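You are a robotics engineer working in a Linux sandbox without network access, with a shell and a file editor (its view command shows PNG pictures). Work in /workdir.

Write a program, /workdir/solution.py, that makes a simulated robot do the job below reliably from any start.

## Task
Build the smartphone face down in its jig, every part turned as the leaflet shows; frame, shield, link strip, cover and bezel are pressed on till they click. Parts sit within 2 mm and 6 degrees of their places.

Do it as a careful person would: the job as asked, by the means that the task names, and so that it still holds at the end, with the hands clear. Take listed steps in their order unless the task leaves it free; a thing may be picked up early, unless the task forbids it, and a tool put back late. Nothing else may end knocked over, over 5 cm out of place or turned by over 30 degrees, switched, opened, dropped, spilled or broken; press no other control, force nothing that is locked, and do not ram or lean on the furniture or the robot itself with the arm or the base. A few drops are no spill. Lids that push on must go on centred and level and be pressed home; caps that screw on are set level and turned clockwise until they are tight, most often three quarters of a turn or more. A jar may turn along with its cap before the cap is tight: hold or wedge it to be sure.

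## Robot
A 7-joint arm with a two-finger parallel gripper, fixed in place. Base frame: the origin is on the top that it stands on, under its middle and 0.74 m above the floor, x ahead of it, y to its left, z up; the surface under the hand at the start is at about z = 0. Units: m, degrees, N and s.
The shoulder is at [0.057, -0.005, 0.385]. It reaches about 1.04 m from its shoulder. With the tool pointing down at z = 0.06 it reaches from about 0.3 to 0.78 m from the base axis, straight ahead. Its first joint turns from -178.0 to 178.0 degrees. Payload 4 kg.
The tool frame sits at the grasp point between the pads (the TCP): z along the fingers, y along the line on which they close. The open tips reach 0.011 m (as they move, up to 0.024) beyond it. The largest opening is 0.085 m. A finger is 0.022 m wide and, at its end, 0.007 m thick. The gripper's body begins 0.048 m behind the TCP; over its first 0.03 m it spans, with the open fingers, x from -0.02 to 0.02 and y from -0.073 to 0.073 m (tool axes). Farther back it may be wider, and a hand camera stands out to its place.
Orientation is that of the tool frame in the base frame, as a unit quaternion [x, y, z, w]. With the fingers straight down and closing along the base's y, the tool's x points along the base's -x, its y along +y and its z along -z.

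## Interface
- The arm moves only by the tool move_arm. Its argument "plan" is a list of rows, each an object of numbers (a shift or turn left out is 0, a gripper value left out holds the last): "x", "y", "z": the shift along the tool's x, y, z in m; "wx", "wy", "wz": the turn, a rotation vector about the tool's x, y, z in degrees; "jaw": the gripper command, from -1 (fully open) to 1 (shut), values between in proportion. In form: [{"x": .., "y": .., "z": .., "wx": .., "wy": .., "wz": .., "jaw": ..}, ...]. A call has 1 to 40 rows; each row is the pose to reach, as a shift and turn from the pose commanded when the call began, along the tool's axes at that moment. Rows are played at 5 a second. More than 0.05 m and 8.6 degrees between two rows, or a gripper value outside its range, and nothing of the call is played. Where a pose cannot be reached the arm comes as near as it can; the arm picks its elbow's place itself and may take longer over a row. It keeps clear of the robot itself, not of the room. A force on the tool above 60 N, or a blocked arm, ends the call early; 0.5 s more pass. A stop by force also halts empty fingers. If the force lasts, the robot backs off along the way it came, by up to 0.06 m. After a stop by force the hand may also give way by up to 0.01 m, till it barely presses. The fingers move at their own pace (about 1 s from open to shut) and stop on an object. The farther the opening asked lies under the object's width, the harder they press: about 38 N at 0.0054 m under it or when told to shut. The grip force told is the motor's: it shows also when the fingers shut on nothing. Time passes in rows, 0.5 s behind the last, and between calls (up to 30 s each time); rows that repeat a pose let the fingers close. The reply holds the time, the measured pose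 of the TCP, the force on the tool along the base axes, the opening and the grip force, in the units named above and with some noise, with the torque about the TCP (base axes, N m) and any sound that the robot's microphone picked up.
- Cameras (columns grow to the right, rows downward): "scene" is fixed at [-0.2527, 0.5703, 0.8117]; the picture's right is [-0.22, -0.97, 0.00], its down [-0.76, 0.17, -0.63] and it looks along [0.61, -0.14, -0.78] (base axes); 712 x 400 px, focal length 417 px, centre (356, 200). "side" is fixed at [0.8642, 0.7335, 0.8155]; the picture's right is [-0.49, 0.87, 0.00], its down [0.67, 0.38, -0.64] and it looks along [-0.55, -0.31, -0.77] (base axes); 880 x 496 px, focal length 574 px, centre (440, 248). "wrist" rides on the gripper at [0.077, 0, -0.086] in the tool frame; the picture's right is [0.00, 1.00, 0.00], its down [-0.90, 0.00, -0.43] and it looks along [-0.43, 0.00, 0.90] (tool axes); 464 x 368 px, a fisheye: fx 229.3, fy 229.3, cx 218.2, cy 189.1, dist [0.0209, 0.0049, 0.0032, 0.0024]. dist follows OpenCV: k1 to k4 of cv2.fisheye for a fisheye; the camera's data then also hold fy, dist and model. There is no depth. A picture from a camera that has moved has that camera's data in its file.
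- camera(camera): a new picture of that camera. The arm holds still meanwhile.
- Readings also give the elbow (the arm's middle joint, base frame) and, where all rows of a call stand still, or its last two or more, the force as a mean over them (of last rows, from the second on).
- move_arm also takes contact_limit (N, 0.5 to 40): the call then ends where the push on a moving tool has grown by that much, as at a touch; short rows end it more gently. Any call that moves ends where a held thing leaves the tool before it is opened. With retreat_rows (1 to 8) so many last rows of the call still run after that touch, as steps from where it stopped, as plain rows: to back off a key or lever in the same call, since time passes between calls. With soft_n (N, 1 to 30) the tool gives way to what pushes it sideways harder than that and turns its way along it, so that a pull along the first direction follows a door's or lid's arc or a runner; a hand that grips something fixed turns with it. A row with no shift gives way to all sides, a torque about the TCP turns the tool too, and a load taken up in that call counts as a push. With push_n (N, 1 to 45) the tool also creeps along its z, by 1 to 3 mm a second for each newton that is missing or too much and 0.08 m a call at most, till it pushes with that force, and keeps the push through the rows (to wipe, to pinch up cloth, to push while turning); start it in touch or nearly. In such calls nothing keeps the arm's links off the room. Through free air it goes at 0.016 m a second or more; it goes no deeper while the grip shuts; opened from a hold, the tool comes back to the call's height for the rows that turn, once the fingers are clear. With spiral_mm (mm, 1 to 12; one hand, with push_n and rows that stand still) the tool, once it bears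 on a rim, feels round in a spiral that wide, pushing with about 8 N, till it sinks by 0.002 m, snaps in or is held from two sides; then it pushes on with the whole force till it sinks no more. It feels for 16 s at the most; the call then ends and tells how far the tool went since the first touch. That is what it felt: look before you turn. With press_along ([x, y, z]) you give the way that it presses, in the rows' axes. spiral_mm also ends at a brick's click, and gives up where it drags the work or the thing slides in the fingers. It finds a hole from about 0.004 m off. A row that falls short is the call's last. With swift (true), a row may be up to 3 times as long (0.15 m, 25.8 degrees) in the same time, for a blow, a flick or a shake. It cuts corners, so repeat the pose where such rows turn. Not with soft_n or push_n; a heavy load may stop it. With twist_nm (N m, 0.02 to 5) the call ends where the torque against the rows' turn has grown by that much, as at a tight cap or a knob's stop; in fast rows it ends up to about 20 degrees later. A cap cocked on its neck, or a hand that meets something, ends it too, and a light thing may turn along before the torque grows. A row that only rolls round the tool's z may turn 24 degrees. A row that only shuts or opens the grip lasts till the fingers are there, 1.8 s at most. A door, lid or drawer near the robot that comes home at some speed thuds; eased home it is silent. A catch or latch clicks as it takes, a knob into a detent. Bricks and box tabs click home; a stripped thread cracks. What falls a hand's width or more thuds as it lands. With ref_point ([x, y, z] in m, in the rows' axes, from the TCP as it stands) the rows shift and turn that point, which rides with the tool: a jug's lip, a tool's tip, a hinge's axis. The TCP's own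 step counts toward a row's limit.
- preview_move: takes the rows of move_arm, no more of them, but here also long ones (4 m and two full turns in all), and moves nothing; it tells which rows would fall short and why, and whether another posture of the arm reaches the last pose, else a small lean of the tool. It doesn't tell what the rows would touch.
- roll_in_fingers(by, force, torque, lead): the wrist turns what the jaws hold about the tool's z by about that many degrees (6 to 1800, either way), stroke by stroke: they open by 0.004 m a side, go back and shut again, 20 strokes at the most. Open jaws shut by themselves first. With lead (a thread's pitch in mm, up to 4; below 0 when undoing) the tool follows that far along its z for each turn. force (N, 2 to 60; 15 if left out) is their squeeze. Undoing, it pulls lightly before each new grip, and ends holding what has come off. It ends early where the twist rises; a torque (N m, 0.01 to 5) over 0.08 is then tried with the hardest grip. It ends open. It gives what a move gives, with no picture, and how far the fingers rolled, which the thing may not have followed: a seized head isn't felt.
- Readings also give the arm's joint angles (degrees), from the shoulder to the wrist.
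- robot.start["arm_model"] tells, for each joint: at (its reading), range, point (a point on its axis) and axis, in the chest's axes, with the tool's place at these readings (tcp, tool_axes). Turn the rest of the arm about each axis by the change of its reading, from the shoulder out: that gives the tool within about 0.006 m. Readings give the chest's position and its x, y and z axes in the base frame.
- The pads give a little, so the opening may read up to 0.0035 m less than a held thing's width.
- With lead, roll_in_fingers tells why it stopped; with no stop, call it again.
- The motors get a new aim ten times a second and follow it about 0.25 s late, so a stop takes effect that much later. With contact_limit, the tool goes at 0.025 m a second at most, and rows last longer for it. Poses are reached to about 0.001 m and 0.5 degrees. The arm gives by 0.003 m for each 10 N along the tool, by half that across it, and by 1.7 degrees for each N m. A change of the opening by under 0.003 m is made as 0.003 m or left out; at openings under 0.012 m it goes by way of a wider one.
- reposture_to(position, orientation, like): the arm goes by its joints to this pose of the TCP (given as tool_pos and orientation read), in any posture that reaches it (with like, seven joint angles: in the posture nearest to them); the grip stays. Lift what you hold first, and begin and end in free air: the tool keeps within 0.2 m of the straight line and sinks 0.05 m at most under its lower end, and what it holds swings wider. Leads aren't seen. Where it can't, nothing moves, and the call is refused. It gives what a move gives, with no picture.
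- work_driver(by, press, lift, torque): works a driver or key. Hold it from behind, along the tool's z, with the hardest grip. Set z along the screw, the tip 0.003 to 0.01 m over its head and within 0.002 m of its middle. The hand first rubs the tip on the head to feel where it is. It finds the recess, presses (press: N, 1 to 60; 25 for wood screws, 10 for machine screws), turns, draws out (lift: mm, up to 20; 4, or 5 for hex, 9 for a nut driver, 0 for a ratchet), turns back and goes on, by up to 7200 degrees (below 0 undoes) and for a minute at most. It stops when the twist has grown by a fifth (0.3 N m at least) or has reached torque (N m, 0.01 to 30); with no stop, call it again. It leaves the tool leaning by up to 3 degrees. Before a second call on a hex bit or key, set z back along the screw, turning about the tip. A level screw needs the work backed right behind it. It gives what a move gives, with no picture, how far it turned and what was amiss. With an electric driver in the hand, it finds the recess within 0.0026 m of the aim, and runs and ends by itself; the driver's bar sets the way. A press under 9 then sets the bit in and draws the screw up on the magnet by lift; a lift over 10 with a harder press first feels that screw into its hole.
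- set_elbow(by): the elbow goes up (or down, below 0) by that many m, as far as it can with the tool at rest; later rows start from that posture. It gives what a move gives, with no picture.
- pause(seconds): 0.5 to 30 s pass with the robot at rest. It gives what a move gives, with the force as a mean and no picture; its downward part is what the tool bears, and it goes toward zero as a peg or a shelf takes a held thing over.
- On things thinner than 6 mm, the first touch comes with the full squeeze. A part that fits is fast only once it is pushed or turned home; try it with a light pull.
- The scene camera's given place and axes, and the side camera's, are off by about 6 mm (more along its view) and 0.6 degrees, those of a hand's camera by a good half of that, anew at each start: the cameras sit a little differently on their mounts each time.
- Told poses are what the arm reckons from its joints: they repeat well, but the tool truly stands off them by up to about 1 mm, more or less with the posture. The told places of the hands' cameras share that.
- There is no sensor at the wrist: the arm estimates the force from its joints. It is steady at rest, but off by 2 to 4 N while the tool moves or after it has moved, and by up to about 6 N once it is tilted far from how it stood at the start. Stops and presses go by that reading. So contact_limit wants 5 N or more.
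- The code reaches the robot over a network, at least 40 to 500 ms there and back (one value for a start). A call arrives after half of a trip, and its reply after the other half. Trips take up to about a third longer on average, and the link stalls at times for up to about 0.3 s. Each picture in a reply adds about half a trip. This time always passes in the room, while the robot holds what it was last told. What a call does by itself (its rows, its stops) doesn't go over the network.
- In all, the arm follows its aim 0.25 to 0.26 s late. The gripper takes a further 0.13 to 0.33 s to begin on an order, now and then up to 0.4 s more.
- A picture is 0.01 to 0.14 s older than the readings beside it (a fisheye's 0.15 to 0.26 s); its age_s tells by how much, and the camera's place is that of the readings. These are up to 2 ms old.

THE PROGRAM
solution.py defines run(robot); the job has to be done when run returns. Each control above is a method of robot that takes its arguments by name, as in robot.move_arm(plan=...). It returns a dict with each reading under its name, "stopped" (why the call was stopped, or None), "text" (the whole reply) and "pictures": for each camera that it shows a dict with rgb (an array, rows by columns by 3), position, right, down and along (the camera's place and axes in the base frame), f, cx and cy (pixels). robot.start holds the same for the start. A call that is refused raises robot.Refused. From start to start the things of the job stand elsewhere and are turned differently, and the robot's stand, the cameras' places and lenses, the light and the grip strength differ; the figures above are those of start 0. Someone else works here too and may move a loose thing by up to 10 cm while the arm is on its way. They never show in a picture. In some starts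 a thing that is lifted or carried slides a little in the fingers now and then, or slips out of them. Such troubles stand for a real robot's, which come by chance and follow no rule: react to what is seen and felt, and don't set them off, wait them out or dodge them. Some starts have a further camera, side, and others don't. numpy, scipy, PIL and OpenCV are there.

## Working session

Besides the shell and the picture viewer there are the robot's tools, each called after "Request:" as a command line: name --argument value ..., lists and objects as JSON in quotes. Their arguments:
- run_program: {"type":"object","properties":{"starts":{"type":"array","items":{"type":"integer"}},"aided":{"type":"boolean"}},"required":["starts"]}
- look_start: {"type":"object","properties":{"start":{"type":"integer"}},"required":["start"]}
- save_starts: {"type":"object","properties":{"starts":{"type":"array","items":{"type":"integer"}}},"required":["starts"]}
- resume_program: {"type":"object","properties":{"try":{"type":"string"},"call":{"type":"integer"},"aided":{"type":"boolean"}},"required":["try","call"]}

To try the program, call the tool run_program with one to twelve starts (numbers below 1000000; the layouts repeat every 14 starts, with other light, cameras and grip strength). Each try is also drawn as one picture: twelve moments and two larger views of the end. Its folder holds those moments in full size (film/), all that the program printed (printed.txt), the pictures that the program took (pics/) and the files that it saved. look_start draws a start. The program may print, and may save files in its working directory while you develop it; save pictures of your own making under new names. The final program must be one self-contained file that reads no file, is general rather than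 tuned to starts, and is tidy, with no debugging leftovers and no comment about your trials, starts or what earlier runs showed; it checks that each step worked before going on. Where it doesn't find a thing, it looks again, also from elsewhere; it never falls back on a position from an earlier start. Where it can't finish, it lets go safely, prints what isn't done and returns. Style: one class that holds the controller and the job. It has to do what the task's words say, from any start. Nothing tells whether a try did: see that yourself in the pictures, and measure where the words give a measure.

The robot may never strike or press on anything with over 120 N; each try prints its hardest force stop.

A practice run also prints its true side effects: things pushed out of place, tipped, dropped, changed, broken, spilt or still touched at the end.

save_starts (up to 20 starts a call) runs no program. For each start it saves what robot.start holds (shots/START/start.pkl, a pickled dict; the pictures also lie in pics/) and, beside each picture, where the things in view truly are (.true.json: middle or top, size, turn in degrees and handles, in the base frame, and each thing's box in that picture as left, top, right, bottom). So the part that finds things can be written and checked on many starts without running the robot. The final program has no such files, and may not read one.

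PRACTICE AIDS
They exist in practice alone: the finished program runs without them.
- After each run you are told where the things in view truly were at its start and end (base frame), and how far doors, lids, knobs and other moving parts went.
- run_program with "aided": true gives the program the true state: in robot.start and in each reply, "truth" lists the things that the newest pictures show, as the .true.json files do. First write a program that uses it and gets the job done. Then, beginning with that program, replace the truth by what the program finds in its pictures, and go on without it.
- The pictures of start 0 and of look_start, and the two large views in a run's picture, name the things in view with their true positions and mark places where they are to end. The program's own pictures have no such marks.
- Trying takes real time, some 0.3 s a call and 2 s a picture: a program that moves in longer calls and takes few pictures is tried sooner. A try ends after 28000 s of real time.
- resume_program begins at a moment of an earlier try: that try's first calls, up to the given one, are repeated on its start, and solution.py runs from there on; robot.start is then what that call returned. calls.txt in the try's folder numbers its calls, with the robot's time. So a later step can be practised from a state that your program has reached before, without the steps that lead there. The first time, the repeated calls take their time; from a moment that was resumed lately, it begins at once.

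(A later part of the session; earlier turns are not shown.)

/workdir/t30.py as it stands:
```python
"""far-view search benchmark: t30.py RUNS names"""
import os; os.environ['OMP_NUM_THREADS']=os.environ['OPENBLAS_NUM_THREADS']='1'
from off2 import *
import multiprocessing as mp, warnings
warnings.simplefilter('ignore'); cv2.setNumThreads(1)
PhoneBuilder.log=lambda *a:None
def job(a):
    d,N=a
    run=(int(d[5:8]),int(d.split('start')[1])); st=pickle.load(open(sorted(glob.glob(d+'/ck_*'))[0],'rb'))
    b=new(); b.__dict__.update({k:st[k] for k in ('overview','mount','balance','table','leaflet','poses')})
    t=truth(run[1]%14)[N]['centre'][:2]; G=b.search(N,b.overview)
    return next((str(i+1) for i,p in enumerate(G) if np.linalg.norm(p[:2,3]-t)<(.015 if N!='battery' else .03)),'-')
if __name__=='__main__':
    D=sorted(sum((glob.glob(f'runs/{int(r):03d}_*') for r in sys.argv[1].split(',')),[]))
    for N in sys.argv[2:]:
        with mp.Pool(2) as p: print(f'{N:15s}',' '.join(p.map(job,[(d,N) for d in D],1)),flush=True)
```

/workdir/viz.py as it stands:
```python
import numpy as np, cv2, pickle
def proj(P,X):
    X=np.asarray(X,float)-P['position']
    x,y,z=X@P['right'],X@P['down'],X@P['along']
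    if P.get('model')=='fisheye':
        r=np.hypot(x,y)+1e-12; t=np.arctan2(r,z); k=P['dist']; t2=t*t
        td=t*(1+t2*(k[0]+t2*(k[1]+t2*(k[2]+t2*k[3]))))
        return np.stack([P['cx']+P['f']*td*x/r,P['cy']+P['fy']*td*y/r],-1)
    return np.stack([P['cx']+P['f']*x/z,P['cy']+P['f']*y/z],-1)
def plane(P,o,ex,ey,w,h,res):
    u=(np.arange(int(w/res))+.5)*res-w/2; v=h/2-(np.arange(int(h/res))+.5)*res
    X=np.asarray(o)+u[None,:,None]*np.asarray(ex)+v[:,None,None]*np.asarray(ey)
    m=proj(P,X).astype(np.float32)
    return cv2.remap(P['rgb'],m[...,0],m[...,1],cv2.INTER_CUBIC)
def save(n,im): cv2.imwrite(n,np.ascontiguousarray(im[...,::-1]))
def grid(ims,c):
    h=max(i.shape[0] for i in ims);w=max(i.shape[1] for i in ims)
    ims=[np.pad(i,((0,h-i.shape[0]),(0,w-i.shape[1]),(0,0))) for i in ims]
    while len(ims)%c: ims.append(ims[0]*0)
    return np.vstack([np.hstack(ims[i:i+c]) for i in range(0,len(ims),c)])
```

```bash
cd /workdir; sed -n 1,260p src/40_find.py
```

```text
    # ------------------------------------------------------------------ getting to know the bench

    def find_jig(self):
        """Finds the jig from afar and confirms it from above."""
        self.glide(self.shifted(self.tool, (0, 0, max(0, .38 - self.tool[2, 3]))))
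        for bearing in (None, -50, 0, 50):
            if bearing is not None:
                self.swing(self.pose(self.shoulder + .4 * self.pose(turn=(0, 0, bearing * DEG))[:3, 0]) @ FACE_DOWN)
            found = [guess for view in self.fixed_views() + [self.picture()]
                     for guess in self.candidates('jig', view, (.35, 0), .6, PAD[2], 2)]
            for _, guess in sorted(found, key=lambda guess: -guess[0])[:2]:
                with contextlib.suppress(OutOfReach):
                    view = self.look_at(guess[:3, 3], .47)
                    pose, share = self.sight_jig(view, guess)
                    if share > .4 and self.colour_score('jig', pose, [view]) > .35:
                        return pose
        raise Trouble('the jig is nowhere to be seen')

    def sight_jig(self, view, guess):
        pose = self.candidates('jig', view, guess[:3, 3], .13, PAD[2], 1)[0][1]
        return self.fit('jig', pose, [view], (20, 20, 10, 2, 2, 10), (10, 8, 6, 4, 3, 2))

    def calibrate(self, jig):
        """Learns from the jig how the hand camera truly sits and how it shows colours."""
        views, sightings = [], []
        first = 2.3 if self.joints[6] > 0 else -2.3
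        for distance, side, share in ((.25, 0, 1), (.14, 15, 1), (.14, -15, .33), (.25, 0, -.33), (.14, 15, -.33), (.14, -15, -1)):
            views.append(self.look_at(self.apply(jig, PAD), distance, side, first * share))
            jig = self.level(self.sight_jig(views[-1], jig)[0])
            sightings.append(jig[:3, 3].copy())
        rows = [np.c_[np.eye(3), -self.eye_of(view)[:3, :3]] for view in views] + [np.eye(6)[2], .05 * np.eye(6)[3:]]
        solution = np.linalg.lstsq(np.vstack(rows), np.concatenate(sightings + [np.zeros(4)]), rcond=None)[0]
        jig[:3, 3], self.mount = solution[:3], self.mount @ self.pose(solution[3:])
        jig, _ = self.fit('jig', jig, views, (5, 5, 1, .3, .3, 3), (6, 5, 4, 3, 2), calibrate=True)
        jig[2, 3] = self.feel_height(self.apply(jig, PAD)) - PAD[2]
        jig, share = self.fit('jig', self.level(jig), views, (5, 5, .005, .3, .3, 3), (5, 4, 3, 2, 2), calibrate=True)
        if share < .55:
            raise Trouble('the views of the jig do not agree')
        margin = np.stack(np.meshgrid((-.042, .042), np.linspace(-.06, .06, 30), .0135), -1).reshape(-1, 3)
        slate = np.median(np.vstack([self.colours_at(view, self.apply(jig, margin)) for view in views]), 0)
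        self.balance = self.balance * np.float32(COLOURS['slate'][0] / slate * np.sqrt(slate.mean() / 85))
        label = np.stack(np.meshgrid(np.linspace(-.03, .03, 40), np.linspace(-.079, -.071, 8), .0135), -1).reshape(-1, 3)
        self.poses['jig'] = max((self.level(jig) @ self.pose(turn=(0, 0, turn)) for turn in (0, np.pi)), key=lambda end: sum(
            self.colours_at(view, self.apply(end, label)).mean(1).std() for view in views[::3]))
        self.table = jig[2, 3]

    def colours_at(self, view, points):
        return self.sample(view, self.project(view, points)[0][None])[0]

    def feel_height(self, point):
        """The height at which the shut fingers touch a surface that is seen at a point."""
        self.open_to(0)
        tool = self.pose(point + (0, 0, self.tip_reach(0)), (0, 0, self.yaw_of(self.tool @ FACE_DOWN))) @ FACE_DOWN
        self.travel(tool)
        self.glide(self.shifted(tool, (0, 0, .008)), step=.008)
        self.glide(self.shifted(tool, (0, 0, -.012)), step=.6 * MM, contact_limit=6)
        touched = self.reply['stopped']
        height = self.tool[2, 3] - self.tip_reach(0)
        self.glide(self.lifted(self.tool), step=.012)
        self.open_to(.085)
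        if not touched:
            raise Trouble('the fingers felt nothing where the jig was seen')
        return height

    def fixed_views(self):
        """New pictures from the cameras that stand in the room."""
        return [self.view_of(self.robot.camera(camera=name)['pictures'][name]) for name in self.cameras]

    def survey(self, rows=(-.04,)):
        """Looks over the bench on both sides of the jig."""
        self.overview = []
        for y, x in itertools.product(rows, (0, -.22, -.44, .22, .44)):
            with contextlib.suppress(OutOfReach):
                self.overview.append(self.look_at(self.apply(self.poses['jig'], np.array([x, y, .01])), .27))

    def overview_of(self, pose, radius=.24):
        return [view for view in self.overview if np.linalg.norm((view['middle'] - pose[:3, 3])[:2]) < radius]

    def find_leaflet(self):
        """Finds the leaflet, which leans back behind the jig, by its pale face and the table round its foot."""
        lean = self.pose(turn=(62 * DEG, 0, 0)) @ self.pose((0, LEAFLET[1], 0))
        face = self.apply(lean, np.stack(np.meshgrid(np.linspace(-.2, .2, 15), (-.14, -.125, -.08), 0), -1).reshape(-1, 3))
        ground = np.array([(x, y, 0) for x in np.linspace(-.2, .2, 15) for y in (-.008, -.02)]
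                          + [(a * x, y, 0) for a in (-1, 1) for x in (.22, .235) for y in (0, .01, .02)])
        options = np.array([self.poses['jig'] @ self.pose((x, y, 0), (0, 0, yaw * DEG)) for x, y, yaw in itertools.product(
            np.arange(-.12, .121, .015), np.arange(.11, .3, .01), range(-27, 28, 3))])
        points = np.einsum('nij,pj->npi', options[:, :3, :3], np.r_[face, ground]) + options[:, None, :3, 3]
        score = 0
        for view in self.fixed_views() + self.overview:
            pixels, seen = self.project(view, points)
            rgb = self.sample(view, pixels)
            paleness = self.likeness(rgb, 'white') - self.likeness(rgb, 'table')
            score = score + (seen * paleness) @ np.r_[np.ones(len(face)), -np.ones(len(ground))]
        self.leaflet = options[np.argmax(score)] @ lean

    def find_trays(self):
        """Finds the two blue trays. The small one is known by the parts on its stands."""
        found = sorted((guess for view in self.overview for guess in self.candidates(
            'large tray', view, view['middle'], .12, .008, 1)), key=lambda guess: -guess[0])
        first = found[0][1]
        second = next((pose for _, pose in found if np.linalg.norm(pose[:3, 3] - first[:3, 3]) > .25), first)
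        options = []
        for places in ((first, second), (second, first)):
            for name, pose in zip(TRAYS, places):
                pose[2, 3] = self.table
                self.poses[name] = self.turned_like(name, pose, self.poses['jig'])
                self.track_tray(name, self.overview_of(pose, .3))
            stocked = sum(self.colour_score(name, self.stand_of(name), self.overview_of(self.stand_of(name))) for name in STANDS)
            options.append((stocked, dict(self.poses)))
        self.poses = max(options, key=lambda option: option[0])[1]

    def track_tray(self, name, views, slack=15, least=0.0):
        """Corrects a tray's pose, which may be off by about slack mm, if at least a share of its edges agree. Tells if so."""
        pose, share = self.fit(name, self.poses[name], views, (slack, slack, .01, .01, .01, slack / 2),
                               (14, 12, 9, 6, 4, 3, 2) if slack > 5 else (6, 4, 3, 2), self.occluders(name, self.poses[name]))
        if share >= least:
            self.poses[name] = pose
        return share >= least

    # ------------------------------------------------------------------ what lies where

    def rests_on(self, name, base):
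        """Whether a thing is the base, or has been fitted onto it directly or through others."""
        return name == base or name in self.fitted and self.rests_on(self.seats[name][0], base)

    def place(self, name, pose):
        """Notes a thing's pose, and moves along what has been fitted onto it."""
        moved = pose @ np.linalg.inv(self.poses[name])
        for other in self.poses:
            if self.rests_on(other, name):
                self.poses[other] = moved @ self.poses[other]

    def seat_of(self, name):
        base, place = self.seats[name]
        return self.poses[base] @ self.pose(np.array(place) * MM)

    def stand_of(self, name):
        return self.poses['small tray'] @ self.pose(np.r_[STANDS[name][:2], 11] * MM)

    def top_of(self, name, pose):
        return self.apply(pose, np.array([0, 0, self.models[name]['points'][:, 2].mean()]))

    def underside(self, name, pose, margin=0.0):
        """Points all over a part's underside, and as far beyond its edges as the margin says."""
        sides = [np.linspace(-half, half, int(half / .002) + 4) for half in self.models[name]['size'][:2] / 2 + margin]
        return self.apply(pose, np.stack(np.meshgrid(*sides, 0), -1).reshape(-1, 3))

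    def turned_like(self, name, pose, reference):
        """Of the turns in which a thing looks the same, the one nearest to a reference."""
        step = 2 * np.pi / SYMMETRY.get(name, 1)
        return pose @ self.pose(turn=(0, 0, step * round((self.yaw_of(reference) - self.yaw_of(pose)) / step)))

    def headroom(self, points, *without):
        """How far points lie above the table and, for the lower ones, above the things on it, each along its own up."""
        room = points[:, 2] - self.table
        low = np.flatnonzero(room < room.min() + .045)
        points = points[low]
        least, most = points.min(0), points.max(0)
        for name, pose in self.poses.items():
            model = self.models[name]
            near = (np.maximum(least - pose[:3, 3], pose[:3, 3] - most)[:2] < .71 * model['size'].max()).all()
            if near and not any(self.rests_on(name, other) for other in without):
                local = (points - pose[:3, 3]) @ pose[:3, :3]
                over = (abs(local[:, :2]) < model['size'][:2] / 2).all(1)
                if over.any():
                    tops = np.append(model['shape'][:, 5], -1)[self.top_plate(model, local[over, :2])]
                    room[low[over]] = np.minimum(room[low[over]], local[over, 2] - tops)
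        return room

    def rested(self, name, pose, view=None):
        """Where a part would come to rest if it sank through a pose, straight down or along a view's line of sight."""
        way = self.eye_of(view)[:3, 3] - self.top_of(name, pose) if view else np.array([0, 0, 1])
        for height in np.arange(.044, -MM, -2 * MM):
            lowered = self.shifted(pose, way / way[2] * (self.table + height - pose[2, 3]))
            if np.quantile(self.headroom(self.underside(name, lowered, -MM), name), .25) < MM:
                break
        return lowered

    def let_lie(self, name):
        """Notes how a part is likely to lie after it has left the fingers."""
        own = self.poses[name] @ self.models[name]['frame']
        pose, self.models[name] = max(((own @ np.linalg.inv(model['frame']), model) for model in self.attitudes[name]),
                                      key=lambda option: option[0][2, 2])
        self.place(name, self.rested(name, self.level(pose)))

    def upright(self, name):
        return self.models[name] is self.attitudes[name][0]

    def loose(self, *without):
        return [name for name in PARTS if name in self.poses and name not in self.fitted and name not in without]

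    def lying_on(self, name):
        """The loose parts that lie on a part."""
        size, back = self.models[name]['size'], np.linalg.inv(self.poses[name])
        points = {other: self.underside(other, back @ self.poses[other], -MM) for other in self.loose(name)}
        return [other for other, local in points.items()
                if ((abs(local[:, :2]) < size[:2] / 2).all(1) & (local[:, 2] > size[2] / 2)).any()]

    def occluders(self, name, pose):
        """The boxes of the parts that may hide some of a thing at a pose."""
        moved, reach = pose @ np.linalg.inv(self.poses.get(name, pose)), .09 + .6 * self.models[name]['size'].max()
        return [self.boxes_of(other, moved @ self.poses[other] if self.rests_on(other, name) else self.poses[other])
                for other in PARTS if other in self.poses and other not in (name, self.seats.get(name, ('',))[0])
                and (self.rests_on(other, name) or np.linalg.norm((self.poses[other] - pose)[:2, 3]) < reach)]

    # ------------------------------------------------------------------ finding parts

    def plausibility(self, name, pose):
        """Whether a part could be at a pose, from 0 to 1: not inside other things, which may look like it, nor in the air."""
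        model = self.models[name]
        if model['size'].max() > .1:
            return 1.0
        level = min(.75 * model['flank'], 4.5 * MM)
        points = self.underside(name, pose @ self.pose((0, 0, level)), -1.5 * MM)
        bridging = self.fitted & {'link strip'}
        room = self.headroom(points, name, *bridging)
        in_fixed = (self.headroom(points, name, *bridging, *self.loose()) < 0).mean()
        afloat = room.min() > level + .008 and 'cover' in self.poses
        doubt = (1 - .4 * (room < 0).mean()) if self.upright(name) else .75 * (room > 0).mean() ** 3
        if name == 'shield' or not self.upright(name):
            doubt *= 1 - .7 * self.share_over(LOOKALIKES.get(model['colours'][0], ()), points, name)
        lean = self.tilt_of(pose) / ((28 + 22 * abs(model['frame'][2, 2])) * DEG)
        return doubt * (1 - in_fixed) ** 3 * (.4 if afloat else 1) / (1 + lean ** 4)

    def share_over(self, colours, points, without):
        """The share of the points at which the uppermost surface is close by and has one of some colours."""
        over, nearest = np.zeros(len(points), bool), np.full(len(points), .016)
        for name in self.poses:
            model, local = self.models[name], self.apply(np.linalg.inv(self.poses[name]), points)
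            plates = self.top_plate(model, local[:, :2])
            heights = local[:, 2] - model['shape'][plates, 5]
            top = (plates >= 0) & (heights < nearest) & (name != without)
            over[top], nearest[top] = np.isin(model['colours'], colours)[plates[top]], heights[top]
        return over.mean()

    def rate(self, name, start, views, spread, reaches):
        """Fits a part to views from a starting pose: (rating from 0 to 1, pose)."""
        pose, share = self.fit(name, start, views, spread, reaches, self.occluders(name, start))
        for extent in (.92,) if self.upright(name) else (.92, .55):
            share *= self.colour_score(name, pose, views, self.occluders(name, pose), extent)
        return share * self.plausibility(name, pose), pose

    def guesses(self, name, views, stand=False):
        """The poses in which wide views may show a part, best first: (rating, pose)."""
        found = [(score, self.rested(name, pose, view)) for view in views
                 for score, pose in self.candidates(name, view, view['middle'], .16, self.table + .015, 4)]
        found.sort(key=lambda guess: -guess[0] * self.plausibility(name, guess[1]))
        tries = [(self.stand_of(name), (4, 4, .2, .2, .2, 2), .5)] if stand else []
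        tries += [(pose, (8, 8, 3, 8, 8, 10), 0) for _, pose in found[:10]]
        rated = []
        for pose, spread, bonus in tries:
            if len(rated) < 6 and all(np.linalg.norm(pose[:2, 3] - other[:2, 3]) > .008 for _, other in rated):
                near = [view for view in views if np.linalg.norm((view['middle'] - pose[:3, 3])[:2]) < .24] or views
                rating, pose = self.rate(name, pose, near, spread, (6, 4, 3, 2, 2))
                rated.append(((rating + .1 * bonus) * (1 + bonus), pose))
        return sorted(rated, key=lambda guess: -guess[0])

    def take_stock(self):
        """Notes where the overview shows each part. The small ones are likelier to lie in their tray than elsewhere."""
```

```bash
cd /workdir; sed -n 260,460p src/40_find.py
```

```text
        """Notes where the overview shows each part. The small ones are likelier to lie in their tray than elsewhere."""
        tray, bounds = self.poses['small tray'], self.models['small tray']['size'] / 2
        for name in sorted(PARTS, key=lambda name: (name == 'cover', -self.models[name]['size'].prod())):
            favour = 2 * (self.models[name]['size'].max() < SMALL)
            _, pose = max(self.guesses(name, self.overview, name in STANDS),
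                          key=lambda guess: guess[0] * (1 + favour * (abs(self.gap(tray, guess[1])[0]) < bounds)[:2].all()))
            self.poses[name] = self.turned_like(name, pose, self.poses['jig'])

    def strays(self, name, views):
        """Where something about as large as a part shows on a tray or the table, and nothing else is noted: (rating, pose)."""
        others = [self.boxes_of(other, pose) for other, pose in self.poses.items() if other not in TRAYS + (name,)]
        cell, size = 2 * MM, self.attitudes[name][0]['size']
        for view in views:
            rgb, seen, points = self.plan_view(view, view['middle'], .2, self.table, cell)
            known = self.hidden(points.reshape(-1, 3), self.eye_of(view)[:3, 3], others, 3 * MM).reshape(seen.shape)
            bare = np.maximum(self.likeness(rgb, 'tray', 1.2), self.likeness(rgb, 'table', 1.2)) > .4
            seen[[0, -1]] = seen[:, [0, -1]] = False
            count, labels = cv2.connectedComponents(cv2.morphologyEx(np.uint8(~bare & ~known), cv2.MORPH_OPEN, np.ones((3, 3))) | ~seen)
            for blob in (labels == label for label in range(1, count)):
                mismatch = abs(np.log(blob.sum() * cell ** 2 / (1.2 * size[:2].prod())))
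                if seen[blob].all() and mismatch < 1.3:
                    yield .4 - .15 * mismatch, self.rested(name, self.pose(points[blob].mean(0) - (0, 0, size[2] / 2)), view)

    def search(self, name, views):
        """The places at which wide views may show a part, however it lies, best first."""
        noted, found, strays = self.models[name], [], list(self.strays(name, views))
        for self.models[name] in self.attitudes[name]:
            found += self.guesses(name, views)
            if max(rating for rating, _ in found) > .5:
                break
        self.models[name], places = noted, []
        found = [(rating + .3 * any(np.linalg.norm((pose - other)[:2, 3]) < .012 for _, other in strays), pose) for rating, pose in found]
        for rating, pose in sorted(found + strays, key=lambda guess: -guess[0]):
            if rating > .05 and all(np.linalg.norm((pose - other)[:2, 3]) > .02 for other in places):
                places.append(pose)
        return places[:4]

    def refine(self, name, start, views):
        """The fit to close views from a starting pose: (rating, pose). Lying flat is the likelier way."""
        pose, _ = self.fit(name, start, views, (8, 8, 8, 20, 20, 12), (10, 8, 6, 4), self.occluders(name, start))
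        rating, pose = self.rate(name, pose, views, (4, 4, 4, 10, 10, 8), (3, 2, 2))
        favour, fits = 1.05 if self.upright(name) else 1.3, [(rating, pose)]
        for flat in [pose] if self.tilt_of(pose) < 9 * DEG else [pose, start]:
            rating, flat = self.rate(name, self.level(flat), views, (2, 2, 2, .05, .05, 3), (4, 3, 2, 2))
            fits.append((favour * rating, flat))
        return max(fits, key=lambda entry: entry[0])

    def shows_hollow(self, name, pose, views):
        """Whether a can lies with its open side up: then its inner walls show as a dark line within a bright rim."""
        size = self.models[name]['size']
        inset, along = np.meshgrid(np.arange(-3.5, 3.5, .25) * MM, np.linspace(-.3, .3, 25), indexing='ij')
        depths = []
        for view, axis, side in itertools.product(views, (0, 1), (-1, 1)):
            plan = np.stack([side * (size[axis] / 2 - inset), along * size[1 - axis]][::1 - 2 * axis], -1)
            rgb = self.sample(view, self.project(view, self.apply(pose, np.insert(plan, 2, size[2], -1)))[0])
            red = rgb[..., 0]
            rim = np.maximum.accumulate(red * (red > rgb[..., 1:].max(-1) + 8))
            floor = np.maximum.accumulate(red[::-1])[::-1]
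            depths.append((np.maximum(np.minimum(rim, floor) - red, 0).max(0) / red.max(0)).mean())
        self.log('hollow', np.round(depths, 2))
        return np.median(depths) > .03

    def recognise(self, name, guess, views):
        """The best fit of a part to close views of a place, however it lies: (rating, pose, model)."""
        noted, rated, doubt = self.models[name], [], 1
        point = views[0]['middle']
        for model in self.attitudes[name]:
            self.models[name] = model
            found = [pose for _, pose in self.candidates(name, views[0], point, .035, point[2], 2)]
            for index, start in enumerate([guess] + found[:1] + [self.rested(name, pose, views[0]) for pose in found]):
                if index < 2 or max(entry[0] for entry in rated) < .5:
                    for turn in (0, np.pi / 2) if name == 'shield' else (0,):
                        rating, pose = self.refine(name, start @ self.pose(turn=(0, 0, turn)), views)
                        known = model is noted and not self.upright(name) and np.linalg.norm((pose - guess)[:2, 3]) < .005
                        stowed = self.upright(name) and name in STANDS and np.linalg.norm((pose - self.stand_of(name))[:3, 3]) < .004
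                        rated.append((rating * (1.5 if known else 1.3 if stowed else doubt), pose, model))
            if self.upright(name):
                doubt = 1 - max(entry[0] for entry in rated)
                if doubt < .6:
                    break
        rating, pose, model = max(rated, key=lambda entry: entry[0])
        if name == 'shield' and abs(model['frame'][2, 2]) > .5:
            self.models[name] = model
            self.models[name] = model = self.attitudes[name][int(self.shows_hollow(name, pose, views))]
            pose = pose if self.upright(name) else self.refine(name, pose, views)[1]
        self.models[name] = noted
        return rating, pose, model

    def grounded(self, name, pose, views):
        """The pose with its height taken from what the part lies on, where that is near the height that was seen."""
        gap = self.headroom(self.underside(name, pose, -1.5 * MM), name, *self.lying_on(name)).min()
        if abs(gap) > 2 * MM or name in CLICKING and self.distance_to_seat(name, pose) < .005:
            return pose
        return self.fit(name, self.shifted(pose, (0, 0, -gap)), views, (2, 2, .02, .05, .05, 2), (3, 2, 2), self.occluders(name, pose))[0]

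    def distance_to_seat(self, name, pose):
        return np.linalg.norm((pose - self.seat_of(name))[:2, 3])

    def inspect(self, name, guess, spin):
        """Looks closely at a place from two sides: (rating, pose, model, views)."""
        point, distance = self.top_of(name, guess), .135 + .2 * max(0, self.models[name]['size'].max() - .03)
        views = [self.look_at(point, distance, side, spin) for side in (-17, 17)]
        return (*self.recognise(name, guess, views), views)

    def leads(self, name):
        """Where a part may be: where it was last seen, then near there, then anywhere on the bench."""
        yield self.poses[name]
        print(f'looking for the {name}')
        place = self.poses[name][:3, 3]
        with contextlib.suppress(OutOfReach):
            if np.linalg.norm(place - self.poses['jig'][:3, 3]) < .12:
                self.find_phone()
            yield from self.search(name, [self.look_at(place, .24, side) for side in (-12, 12)])
        for rows in ((-.04,), (.06, -.14), (.02, -.22)):
            self.survey(rows)
            for tray in TRAYS:
                self.track_tray(tray, self.overview_of(self.poses[tray], .3))
            yield from self.search(name, self.overview)

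    def locate(self, name):
        """Finds a part precisely, and returns the views that show it or what covers it."""
        best = 0, None, None, None
        for count, guess in enumerate(self.leads(name)):
            with contextlib.suppress(OutOfReach):
                found = self.inspect(name, guess, self.likely_spin(name, guess))
                if found[0] > .15 and np.linalg.norm((found[1] - guess)[:2, 3]) > .015:
                    found = self.inspect(name, found[1], None)
                self.log('RATING', name, round(found[0], 2), fmt(found[1]), fmt(found[2]['frame']) if found[2]['frame'][2, 2] < 1 else '')
                best = max(best, found, key=lambda entry: entry[0])
                if best[0] > min(.36, .42 - .012 * count):
                    break
                if self.lying_on(name) and name not in self.astray:
                    return found[3]
        rating, pose, model, views = best
        if rating < .18:
            raise Stuck(f'the {name} is nowhere to be seen')
        self.models[name] = model
        self.astray.discard(name)
        self.place(name, self.turned_like(name, pose, self.poses['jig']) if self.upright(name) else pose)
        for tray in TRAYS:
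            if np.linalg.norm((self.poses[tray] - pose)[:2, 3]) < .17 and not self.track_tray(tray, views, 3, .4):
                self.track_tray(tray, views, 15, .42)
        if name in STANDS and np.linalg.norm((pose - self.stand_of(name))[:3, 3]) < 3.5 * MM:
            self.place('small tray', self.shifted(self.poses['small tray'], (pose - self.stand_of(name))[:3, 3] * (1, 1, 0)))
        self.place(name, self.grounded(name, self.poses[name], views))
        return views

    def likely_spin(self, name, pose):
        """The last joint's angle at which the hand is likely to take a part, so that it can look from there."""
        plan = self.distance_to_seat(name, pose) > .005 and self.plan_grip(name, pose, self.seat_of(name), ask=False)
        return self.spin_of(pose @ plan['hold']) if plan else None

    def track_phone(self, views):
        """Corrects the poses of the jig and of the large parts that show in it. Returns how well the jig was seen."""
        on_top = ['cover'] if 'cover' in self.fitted else ['frame'] if 'frame' in self.fitted else ['display']
        if on_top == ['frame'] and self.held != 'link strip':  # the fingers that hold the strip hide the board
            on_top.append('main board')
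        shares = []
        for name in ['jig'] + [name for name in on_top if name in self.fitted]:
            slack = 3 if name == 'jig' or self.seats[name][0] == 'battery' else .5
            pose, share = self.fit(name, self.poses[name], views, (slack, slack, .4 if name == 'jig' else .2, .1, .1, slack),
                                   (6, 4, 3, 2, 2) if slack > 1 else (2, 2, 2), self.occluders(name, self.poses[name]))
            shares.append(share)
            if share > .4:
                self.place(name, self.level(pose))
        return shares[0]

    def find_phone(self):
        """Finds the jig again after it has been moved."""
        view = self.look_at(self.poses['jig'][:3, 3], .35)
        sightings = []
        for name in {'jig', 'display', 'frame', 'cover'} & (self.fitted | {'jig'}):
            for _, pose in self.candidates(name, view, self.poses['jig'][:3, 3], .13, self.top_of(name, self.poses[name])[2], 2):
                pose = self.shifted(pose, (0, 0, self.table - pose[2, 3]))
                pose = min((pose @ self.pose(turn=(0, 0, turn)) for turn in (0, np.pi)),
                           key=lambda end: np.linalg.norm(self.gap(self.poses['jig'], end)[1]))
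                sightings.append(self.fit('jig', pose, [view], (20, 20, .1, .1, .1, 10), (10, 8, 6, 4, 3, 2)))
        pose, share = max(sightings, key=lambda sighting: sighting[1])
        if share > .3:
            self.place('jig', self.level(pose))

    def anchored(self, name, view):
        """The view with its camera's place corrected, so that what a part is set on shows where it is noted."""
        noted, base = dict(self.poses), self.seats[name][0]
        self.track_phone([view])
        moved, self.poses = noted[base] @ np.linalg.inv(self.poses[base]), noted
        return dict(view, mounted=moved @ view['mounted'])

    def misfit(self, name, views):
        """How far a part lies off its seat: sideways, in its turn, and upward at its lowest and its highest corner."""
        self.track_phone(views)
        views = [self.anchored(name, view) for view in views]
        pose = self.poses[name]
        self.place(name, self.fit(name, pose, views, (2, 2, 2, 5, 5, 5), (3, 2, 2), self.occluders(name, pose))[0])
        between = np.linalg.inv(self.seat_of(name)) @ self.poses[name]
        heights = self.underside(name, between)[:, 2]
        self.log('MISFIT', name, fmt(between), 'rise', round(heights.max() / MM, 2))
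        return abs(between[:2, 3]).max(), abs(self.yaw_of(between)), heights.min(), heights.max()
```

```bash
cd /workdir; ls runs | tail -30
```

```text
037_start124
037_start125
038_start118
039_start119
040_start118
041_start119
042_start114
042_start118
042_start126
042_start127
042_start128
042_start129
042_start130
042_start131
042_start133
042_start135
042_start136
042_start137
043_start138
043_start139
043_start140
043_start141
043_start142
043_start143
043_start144
043_start145
043_start146
043_start147
043_start148
043_start149
```

```bash
cd /workdir; time python3 t30.py 43 motor 2>&1 | tail -14
```

```text
motor           1 1 1 1 1 1 1 1 1 1 1 1
real	0m25.208s
user	0m45.609s
sys	0m0.813s
```

```bash
cd /workdir; grep -v refused runs/043_start148/log.txt | awk -F'[][ ]' '$2>=660 && $2<=860' | cut -c1-170 | head -70; cat t23.py
```

```text
[661 t894.4] hollow [0.01 0.01 0.   0.   0.   0.   0.01 0.  ]
[661 t894.4] RATING shield 1.02 [501.49, -2.05, 36.09] [129.5, 0.0, 0.0] 
[661 t894.4] MISFIT shield [0.11, 0.16, 0.53] [-1.3, 0.5, 0.2] rise 0.65
[665 t908.2]   ! move_arm stopped in row 39: the force on the tool changed by as much as was asked; the commanded pose now lies on the row's line, as far along as the too
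[665 t908.2] pressed shield [-2.52, 3.34, 1.81] [-0.2, -0.1, -0.4] [-0.2  1.2  5.1]
[668 t912.7] ===== link strip cpu 66
[676 t919.9] RATING main board 0.68 [494.91, 9.85, 30.32] [131.5, 0.0, -0.0] 
[676 t919.9] BOARD [-2.4 -1.4  0.6] [ 3.   1.  -3.4]
[684 t934.0] RATING link strip 0.76 [278.57, 290.32, 11.08] [135.1, 0.0, -0.0] 
[686 t934.0] carry link strip 0.2 hardness 0 shove None
[686 t934.0] PLAN link strip [278.57, 290.32, 11.06] [135.1, 0.0, -0.0] hold [0.0, 0.0, 21.6] [90.0, 0.0, 0.0] cost 0.1795 width 0.0100 bite 0.0019
[691 t940.4] last look [-0.17, -0.08, -0.0] [0.1, 0.0, -0.0] 0.9813621928022858
[693 t944.1] at grip [0.0, -0.06, 0.26] [-0.1, -0.1, 0.0]
[694 t945.5] closed [0.07, 0.15, 0.26] [-0.1, -0.1, 0.0] 0.0099 18.4 [-0.2   0.07  0.83]
[699 t952.5]    grip [0.47, -1.02, -0.04] [-0.0, -0.0, -0.1] 0.7 1
[702 t955.5]    grip [0.35, 0.09, -0.01] [-0.1, 0.0, 1.0] 0.84 1
[703 t957.0] above rim 2.7 drop 0.0 [0.11, -0.01, 4.44] [-0.0, 0.0, 0.1]
[705 t960.4] down [0.01, -0.41, 1.14] [-0.0, -0.0, 0.2] [1.51 2.28 1.22]
[721 t976.8] RATING main board 0.21 [491.03, 29.49, 30.81] [-130.8, -0.0, 0.0] 
[721 t976.8] BOARD [-2.4 -1.4  0.6] [ 3.   1.  -3.4]
[727 t983.4] RATING link strip 0.63 [525.2, 38.78, 31.76] [131.9, 2.4, 5.3] 
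[727 t983.4] MISFIT link strip [-0.15, 0.52, -5.07] [0.6, 2.8, 5.9] rise -1.0
[727 t983.4] MEND link strip 0
[727 t983.4] PLAN link strip [525.19, 38.78, 31.16] [132.0, 2.8, 5.9] hold [-0.0, -26.62, 23.17] [90.0, 10.0, 0.0] cost 2.0652 width 0.0100 bite 0.0019
[731 t989.1] last look [-0.23, 0.05, -0.0] [-0.1, -0.0, -0.0] 0.9414887404926637
[734 t994.0] at grip [0.35, -0.7, -0.42] [0.0, -0.1, -0.4]
[735 t995.5] closed [0.35, -0.7, -0.42] [0.0, -0.1, -0.4] 0.0119 24.0 [-0.06  0.16 -0.02]
[740 t1000.8]    grip [-0.37, 0.82, 0.05] [1.5, -0.0, 0.1] 0.8 1
[743 t1003.7]    grip [0.38, -0.25, 0.05] [-0.1, -0.0, -0.1] 0.83 1
[744 t1005.1] above rim 2.7 drop 0.0 [-0.06, 0.15, 4.36] [0.1, 0.1, 0.1]
[746 t1008.7] down [-0.14, 0.22, 0.76] [0.1, 0.1, 0.1] [-0.18  0.18  0.26]
[756 t1020.5] RATING main board 0.7 [488.3, 5.01, 30.64] [138.1, -0.0, 0.0] 
[756 t1020.5] BOARD [-1.8  6.6  0.8] [3.1 0.8 3.4]
[764 t1028.8] RATING main board 0.74 [488.35, 5.14, 30.99] [138.3, -0.0, 0.0] 
[770 t1034.9] RATING link strip 0.19 [526.65, 39.01, 30.23] [128.8, 0.0, 0.0] 
[785 t1052.4] RATING link strip 0.21 [526.53, 39.14, 30.54] [128.9, 0.0, 0.0] 
[797 t1065.3] RATING link strip 0.14 [526.46, 39.13, 30.08] [129.0, 2.9, 0.1] 
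[820 t1097.8] RATING link strip 0.17 [526.54, 39.07, 30.3] [129.0, 2.1, 0.1] 
[826 t1105.6] RATING link strip 0.14 [526.72, 39.07, 30.08] [128.9, 2.3, 0.1] 
from off2 import *
run=tuple(map(int,sys.argv[1].split(':'))); n=sys.argv[2]; I=list(map(int,sys.argv[3:])); ims=[]
for c in I:
    a=max(i for i in ids(run) if i<c)
    b=new(); b.balance=pickle.load(open(sorted(glob.glob(rd(run)+'/ck_*'))[-1],'rb'))['balance']
    vs=[lv(b,run,a),lv(b,run,c,True)]
    r,p,m=b.recognise(n,b.poses[n],[dict(v,middle=b.top_of(n,b.poses[n])) for v in vs]); print(round(r,2),fmt(p))
    ims+=[draw(b,n,p,v,480,bodies=b.occluders(n,p)) for v in vs]
save('tmp/a.png',grid(ims,4))
```

```bash
cd /workdir; ls runs/043_start148/v07[0-9][0-9].pkl | tr '\n' ' '; python3 t23.py 43:148 'main board' 718 756; cp tmp/a.png tmp/a1.png; python3 t23.py 43:148 'link strip' 770 ; cat off2.py | head -60
```

```text
runs/043_start148/v0702.pkl runs/043_start148/v0712.pkl runs/043_start148/v0715.pkl runs/043_start148/v0718.pkl runs/043_start148/v0721.pkl runs/043_start148/v0724.pkl runs/043_start148/v0727.pkl runs/043_start148/v0731.pkl runs/043_start148/v0740.pkl runs/043_start148/v0743.pkl runs/043_start148/v0753.pkl runs/043_start148/v0756.pkl runs/043_start148/v0761.pkl runs/043_start148/v0764.pkl runs/043_start148/v0767.pkl runs/043_start148/v0770.pkl runs/043_start148/v0773.pkl runs/043_start148/v0776.pkl runs/043_start148/v0779.pkl runs/043_start148/v0782.pkl runs/043_start148/v0785.pkl runs/043_start148/v0788.pkl runs/043_start148/v0791.pkl runs/043_start148/v0794.pkl runs/043_start148/v0797.pkl 0.69 [488.44, 5.14, 30.91] [138.4, 0.0, 0.0]
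0.7 [488.3, 5.01, 30.64] [138.1, -0.0, 0.0]
0.19 [526.65, 39.01, 30.23] [128.8, 0.0, 0.0]
import pickle,glob,json,numpy as np,cv2,time,sys,os
os.chdir('/workdir')
exec(compile(''.join(open(f).read() for f in sorted(glob.glob('src/*.py'))),'src','exec'))
from viz import save,grid
from truth import truth
class R0:
    class Refused(Exception): pass
    def preview_move(s,plan): return dict(text='every row is in reach')
    def __init__(s,n=0): s.start=pickle.load(open(f'shots/{n}/start.pkl','rb'))
PhoneBuilder.log=lambda self,*a: print(*a)
def new(n=0): return PhoneBuilder(R0(n))
def ck(run,tag):
    b=new(); b.__dict__.update(pickle.load(open(sorted(glob.glob(f'{rd(run)}/ck_*{tag}*.pkl'))[0],'rb'))); return b
def rd(run): return sorted(glob.glob(f"runs/{run[0]:03d}_start{run[1]}" if isinstance(run,tuple) else f"runs/{int(run):03d}_*"))[0]
def raw(run,i): return pickle.load(open(f'{rd(run)}/v{i:04d}.pkl','rb'))
def ids(run): return [int(f[-8:-4]) for f in sorted(glob.glob(f'{rd(run)}/v*.pkl'))]
def lv(b,run,i,state=False):
    o=raw(run,i)
    if state: b.mount,b.poses,b.held,b.grip,b.fitted=o['mount'],dict(o['poses']),o['held'],o['grip'],set(o.get('fitted',o.get('done',()))); b.seats.update(o.get('seats',{})); b.tool=o['tool']; b.width=o['width']; b.models={n:b.attitudes[n][o.get('att',{}).get(n,0)] for n in b.models}
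    v=b.view_of(o['picture'],b.hand_boxes(o['tool'],o['width']) if o['hand'] else None); v['id']=i; v['tool']=o['tool']
    return v
def fmt(T): return f"{np.round(T[:3,3]*1e3,2).tolist()} {Rotation.from_matrix(T[:3,:3]).as_euler('ZYX',degrees=True).round(1).tolist()}"
def draw(b,name,T,v,scale=4,pad=14,bodies=()):
    pts,g,f,w,t=b.match_edges(name,T,v,2,bodies)
    allp=b.project(v,b.apply(T,b.models[name]['points']))[0]
    lo=np.maximum(allp.min(0)-pad,0).astype(int); hi=np.minimum(allp.max(0)+pad,v['rgb'].shape[1::-1]).astype(int)
    if (hi<=lo).any(): return np.zeros((10,10,3),np.uint8)
    if scale>20: scale=scale/(hi-lo).max()
    im=cv2.resize(v['rgb'][lo[1]:hi[1],lo[0]:hi[0]],None,fx=scale,fy=scale,interpolation=cv2.INTER_CUBIC)
    for u,ff,ww in zip(b.project(v,pts)[0],f,w):
        c=(0,255,0) if abs(ff)<.8 and ww>.1 else (255,0,255)
        cv2.circle(im,tuple(np.round(((u-lo+.5)*scale-.5)*16).astype(int)),14,c,-1,cv2.LINE_AA,4)
    return im
```

View /workdir/tmp/a.png

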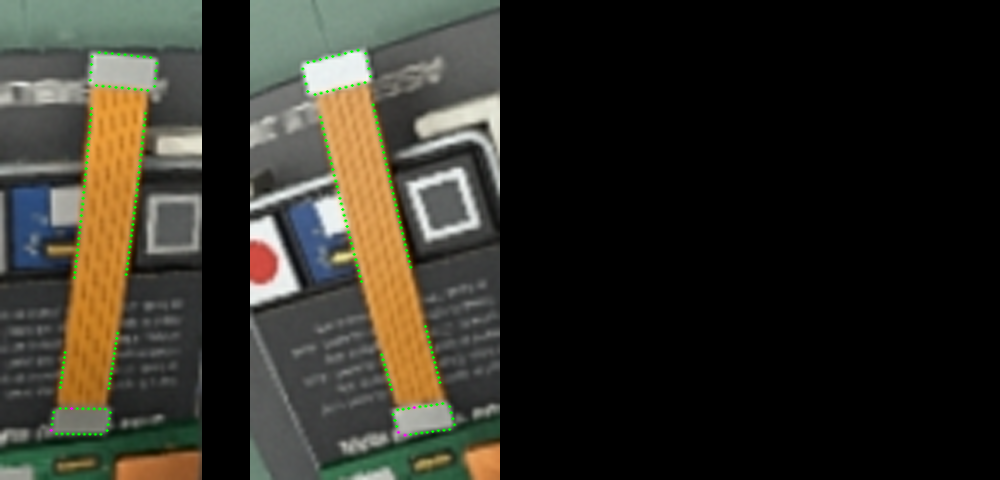

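```bash
cd /workdir; python3 t23.py 43:148 'main board' 715 718 721; cat ed.py; cat bench.py
```

```text
0.2 [490.96, 29.58, 30.9] [-130.0, -0.0, 0.0]
0.69 [488.44, 5.14, 30.91] [138.4, 0.0, 0.0]
0.21 [491.0, 29.47, 30.73] [-130.7, -0.0, 0.0]
def sub(f,a,b):
    f='src/'+f; s=open(f).read(); assert s.count(a)==1,(f,a,s.count(a)); open(f,'w').write(s.replace(a,b))
def between(f,a,b,new):
    f='src/'+f; s=open(f).read(); i=s.index(a); j=s.index(b,i) if b else len(s); open(f,'w').write(s[:i]+new+s[j:])
"""bench.py RUNS names-regex : recognise again; writes tmp/bench.pkl"""
import os; os.environ['OMP_NUM_THREADS']=os.environ['OPENBLAS_NUM_THREADS']='1'
from t7 import *
import multiprocessing as mp, warnings
warnings.simplefilter('ignore'); cv2.setNumThreads(1)
PhoneBuilder.log=lambda *a:None
SIGHT=np.array([-np.sin(17*DEG),0,np.cos(17*DEG)])
def job(a):
    run,name,I,r,T,att=a
    b,V=load(run,I); guess=b.poses[name]
    rays=[(b.apply(v['tool'],CAMERA), v['tool'][:3,:3]@b.pose(turn=(s*DEG,0,0))[:3,:3]@SIGHT) for v,s in zip(V,(-17,17))]
    A=sum(np.eye(3)-np.outer(d,d) for _,d in rays); pt=np.linalg.solve(A,sum((np.eye(3)-np.outer(d,d))@o for o,d in rays))
    if np.linalg.norm((pt-b.top_of(name,guess))[:2])>.008: guess=b.shifted(b.level(guess),(pt-b.top_of(name,b.level(guess)))*(1,1,0)); guess=b.rested(name,guess)
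    for v in V: v['middle']=b.top_of(name,guess)
    r2,T2,m=b.recognise(name,guess,V)
    return run,name,I,r,T,att,r2,T2,m['frame'],b.seat_of(name)
if __name__=='__main__':
    jobs=[]
    for d in sorted(sum((glob.glob(f'runs/{int(r):03d}_*') for r in sys.argv[1].split(',')),[])):
        run=(int(d[5:8]),int(d.split('start')[1])); al=ids(run); cnt={}
        for l in open(d+'/log.txt'):
            m=re.match(r'\[(\d+) t[\d.]+\] RATING ([a-z ]+) ([\d.]+) (\[.*?\]) (\[.*?\])(.*)',l)
            if m and re.search(sys.argv[2],m[2]):
                cnt[m[2]]=cnt.get(m[2],0)+1
                if cnt[m[2]]>12: continue
                T=np.eye(4); T[:3,3]=np.array(eval(m[4]))*MM; T[:3,:3]=Rotation.from_euler('ZYX',eval(m[5]),degrees=True).as_matrix()
                jobs.append((run,m[2],[k for k in al if k<=int(m[1])][-2:],float(m[3]),T,bool(m[6].strip())))
    with mp.Pool(os.cpu_count()) as p: R=p.map(job,jobs,2)
    for name in sorted({r[1] for r in R}):
        Q=[r for r in R if r[1]==name]; good=[r for r in Q if r[3]>.3]
        print(f'{name:15s} n={len(Q)} old {np.mean([r[3] for r in good]):.2f} new {np.mean([r[6] for r in good]):.2f}')
        for run,_,I,r,T,att,r2,T2,F,seat in Q:
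            moved=np.linalg.norm((T-T2)[:3,3])>.002 or att!=(F[2,2]<1)
            if max(r,r2)>.2 and (moved or r2<.36<r or r<.2<r2-.1) or att and r>.25:
                near=np.linalg.norm((T2-seat)[:2,3])<.006
                print('   ',run,I,'old',r,'T'*att,fmt(np.linalg.inv(seat)@T if near else T),'new %.2f'%r2,('F' if F[2,2]<-.5 else 'E' if F[2,2]<.5 else ''),fmt(np.linalg.inv(seat)@T2 if near else T2))
```

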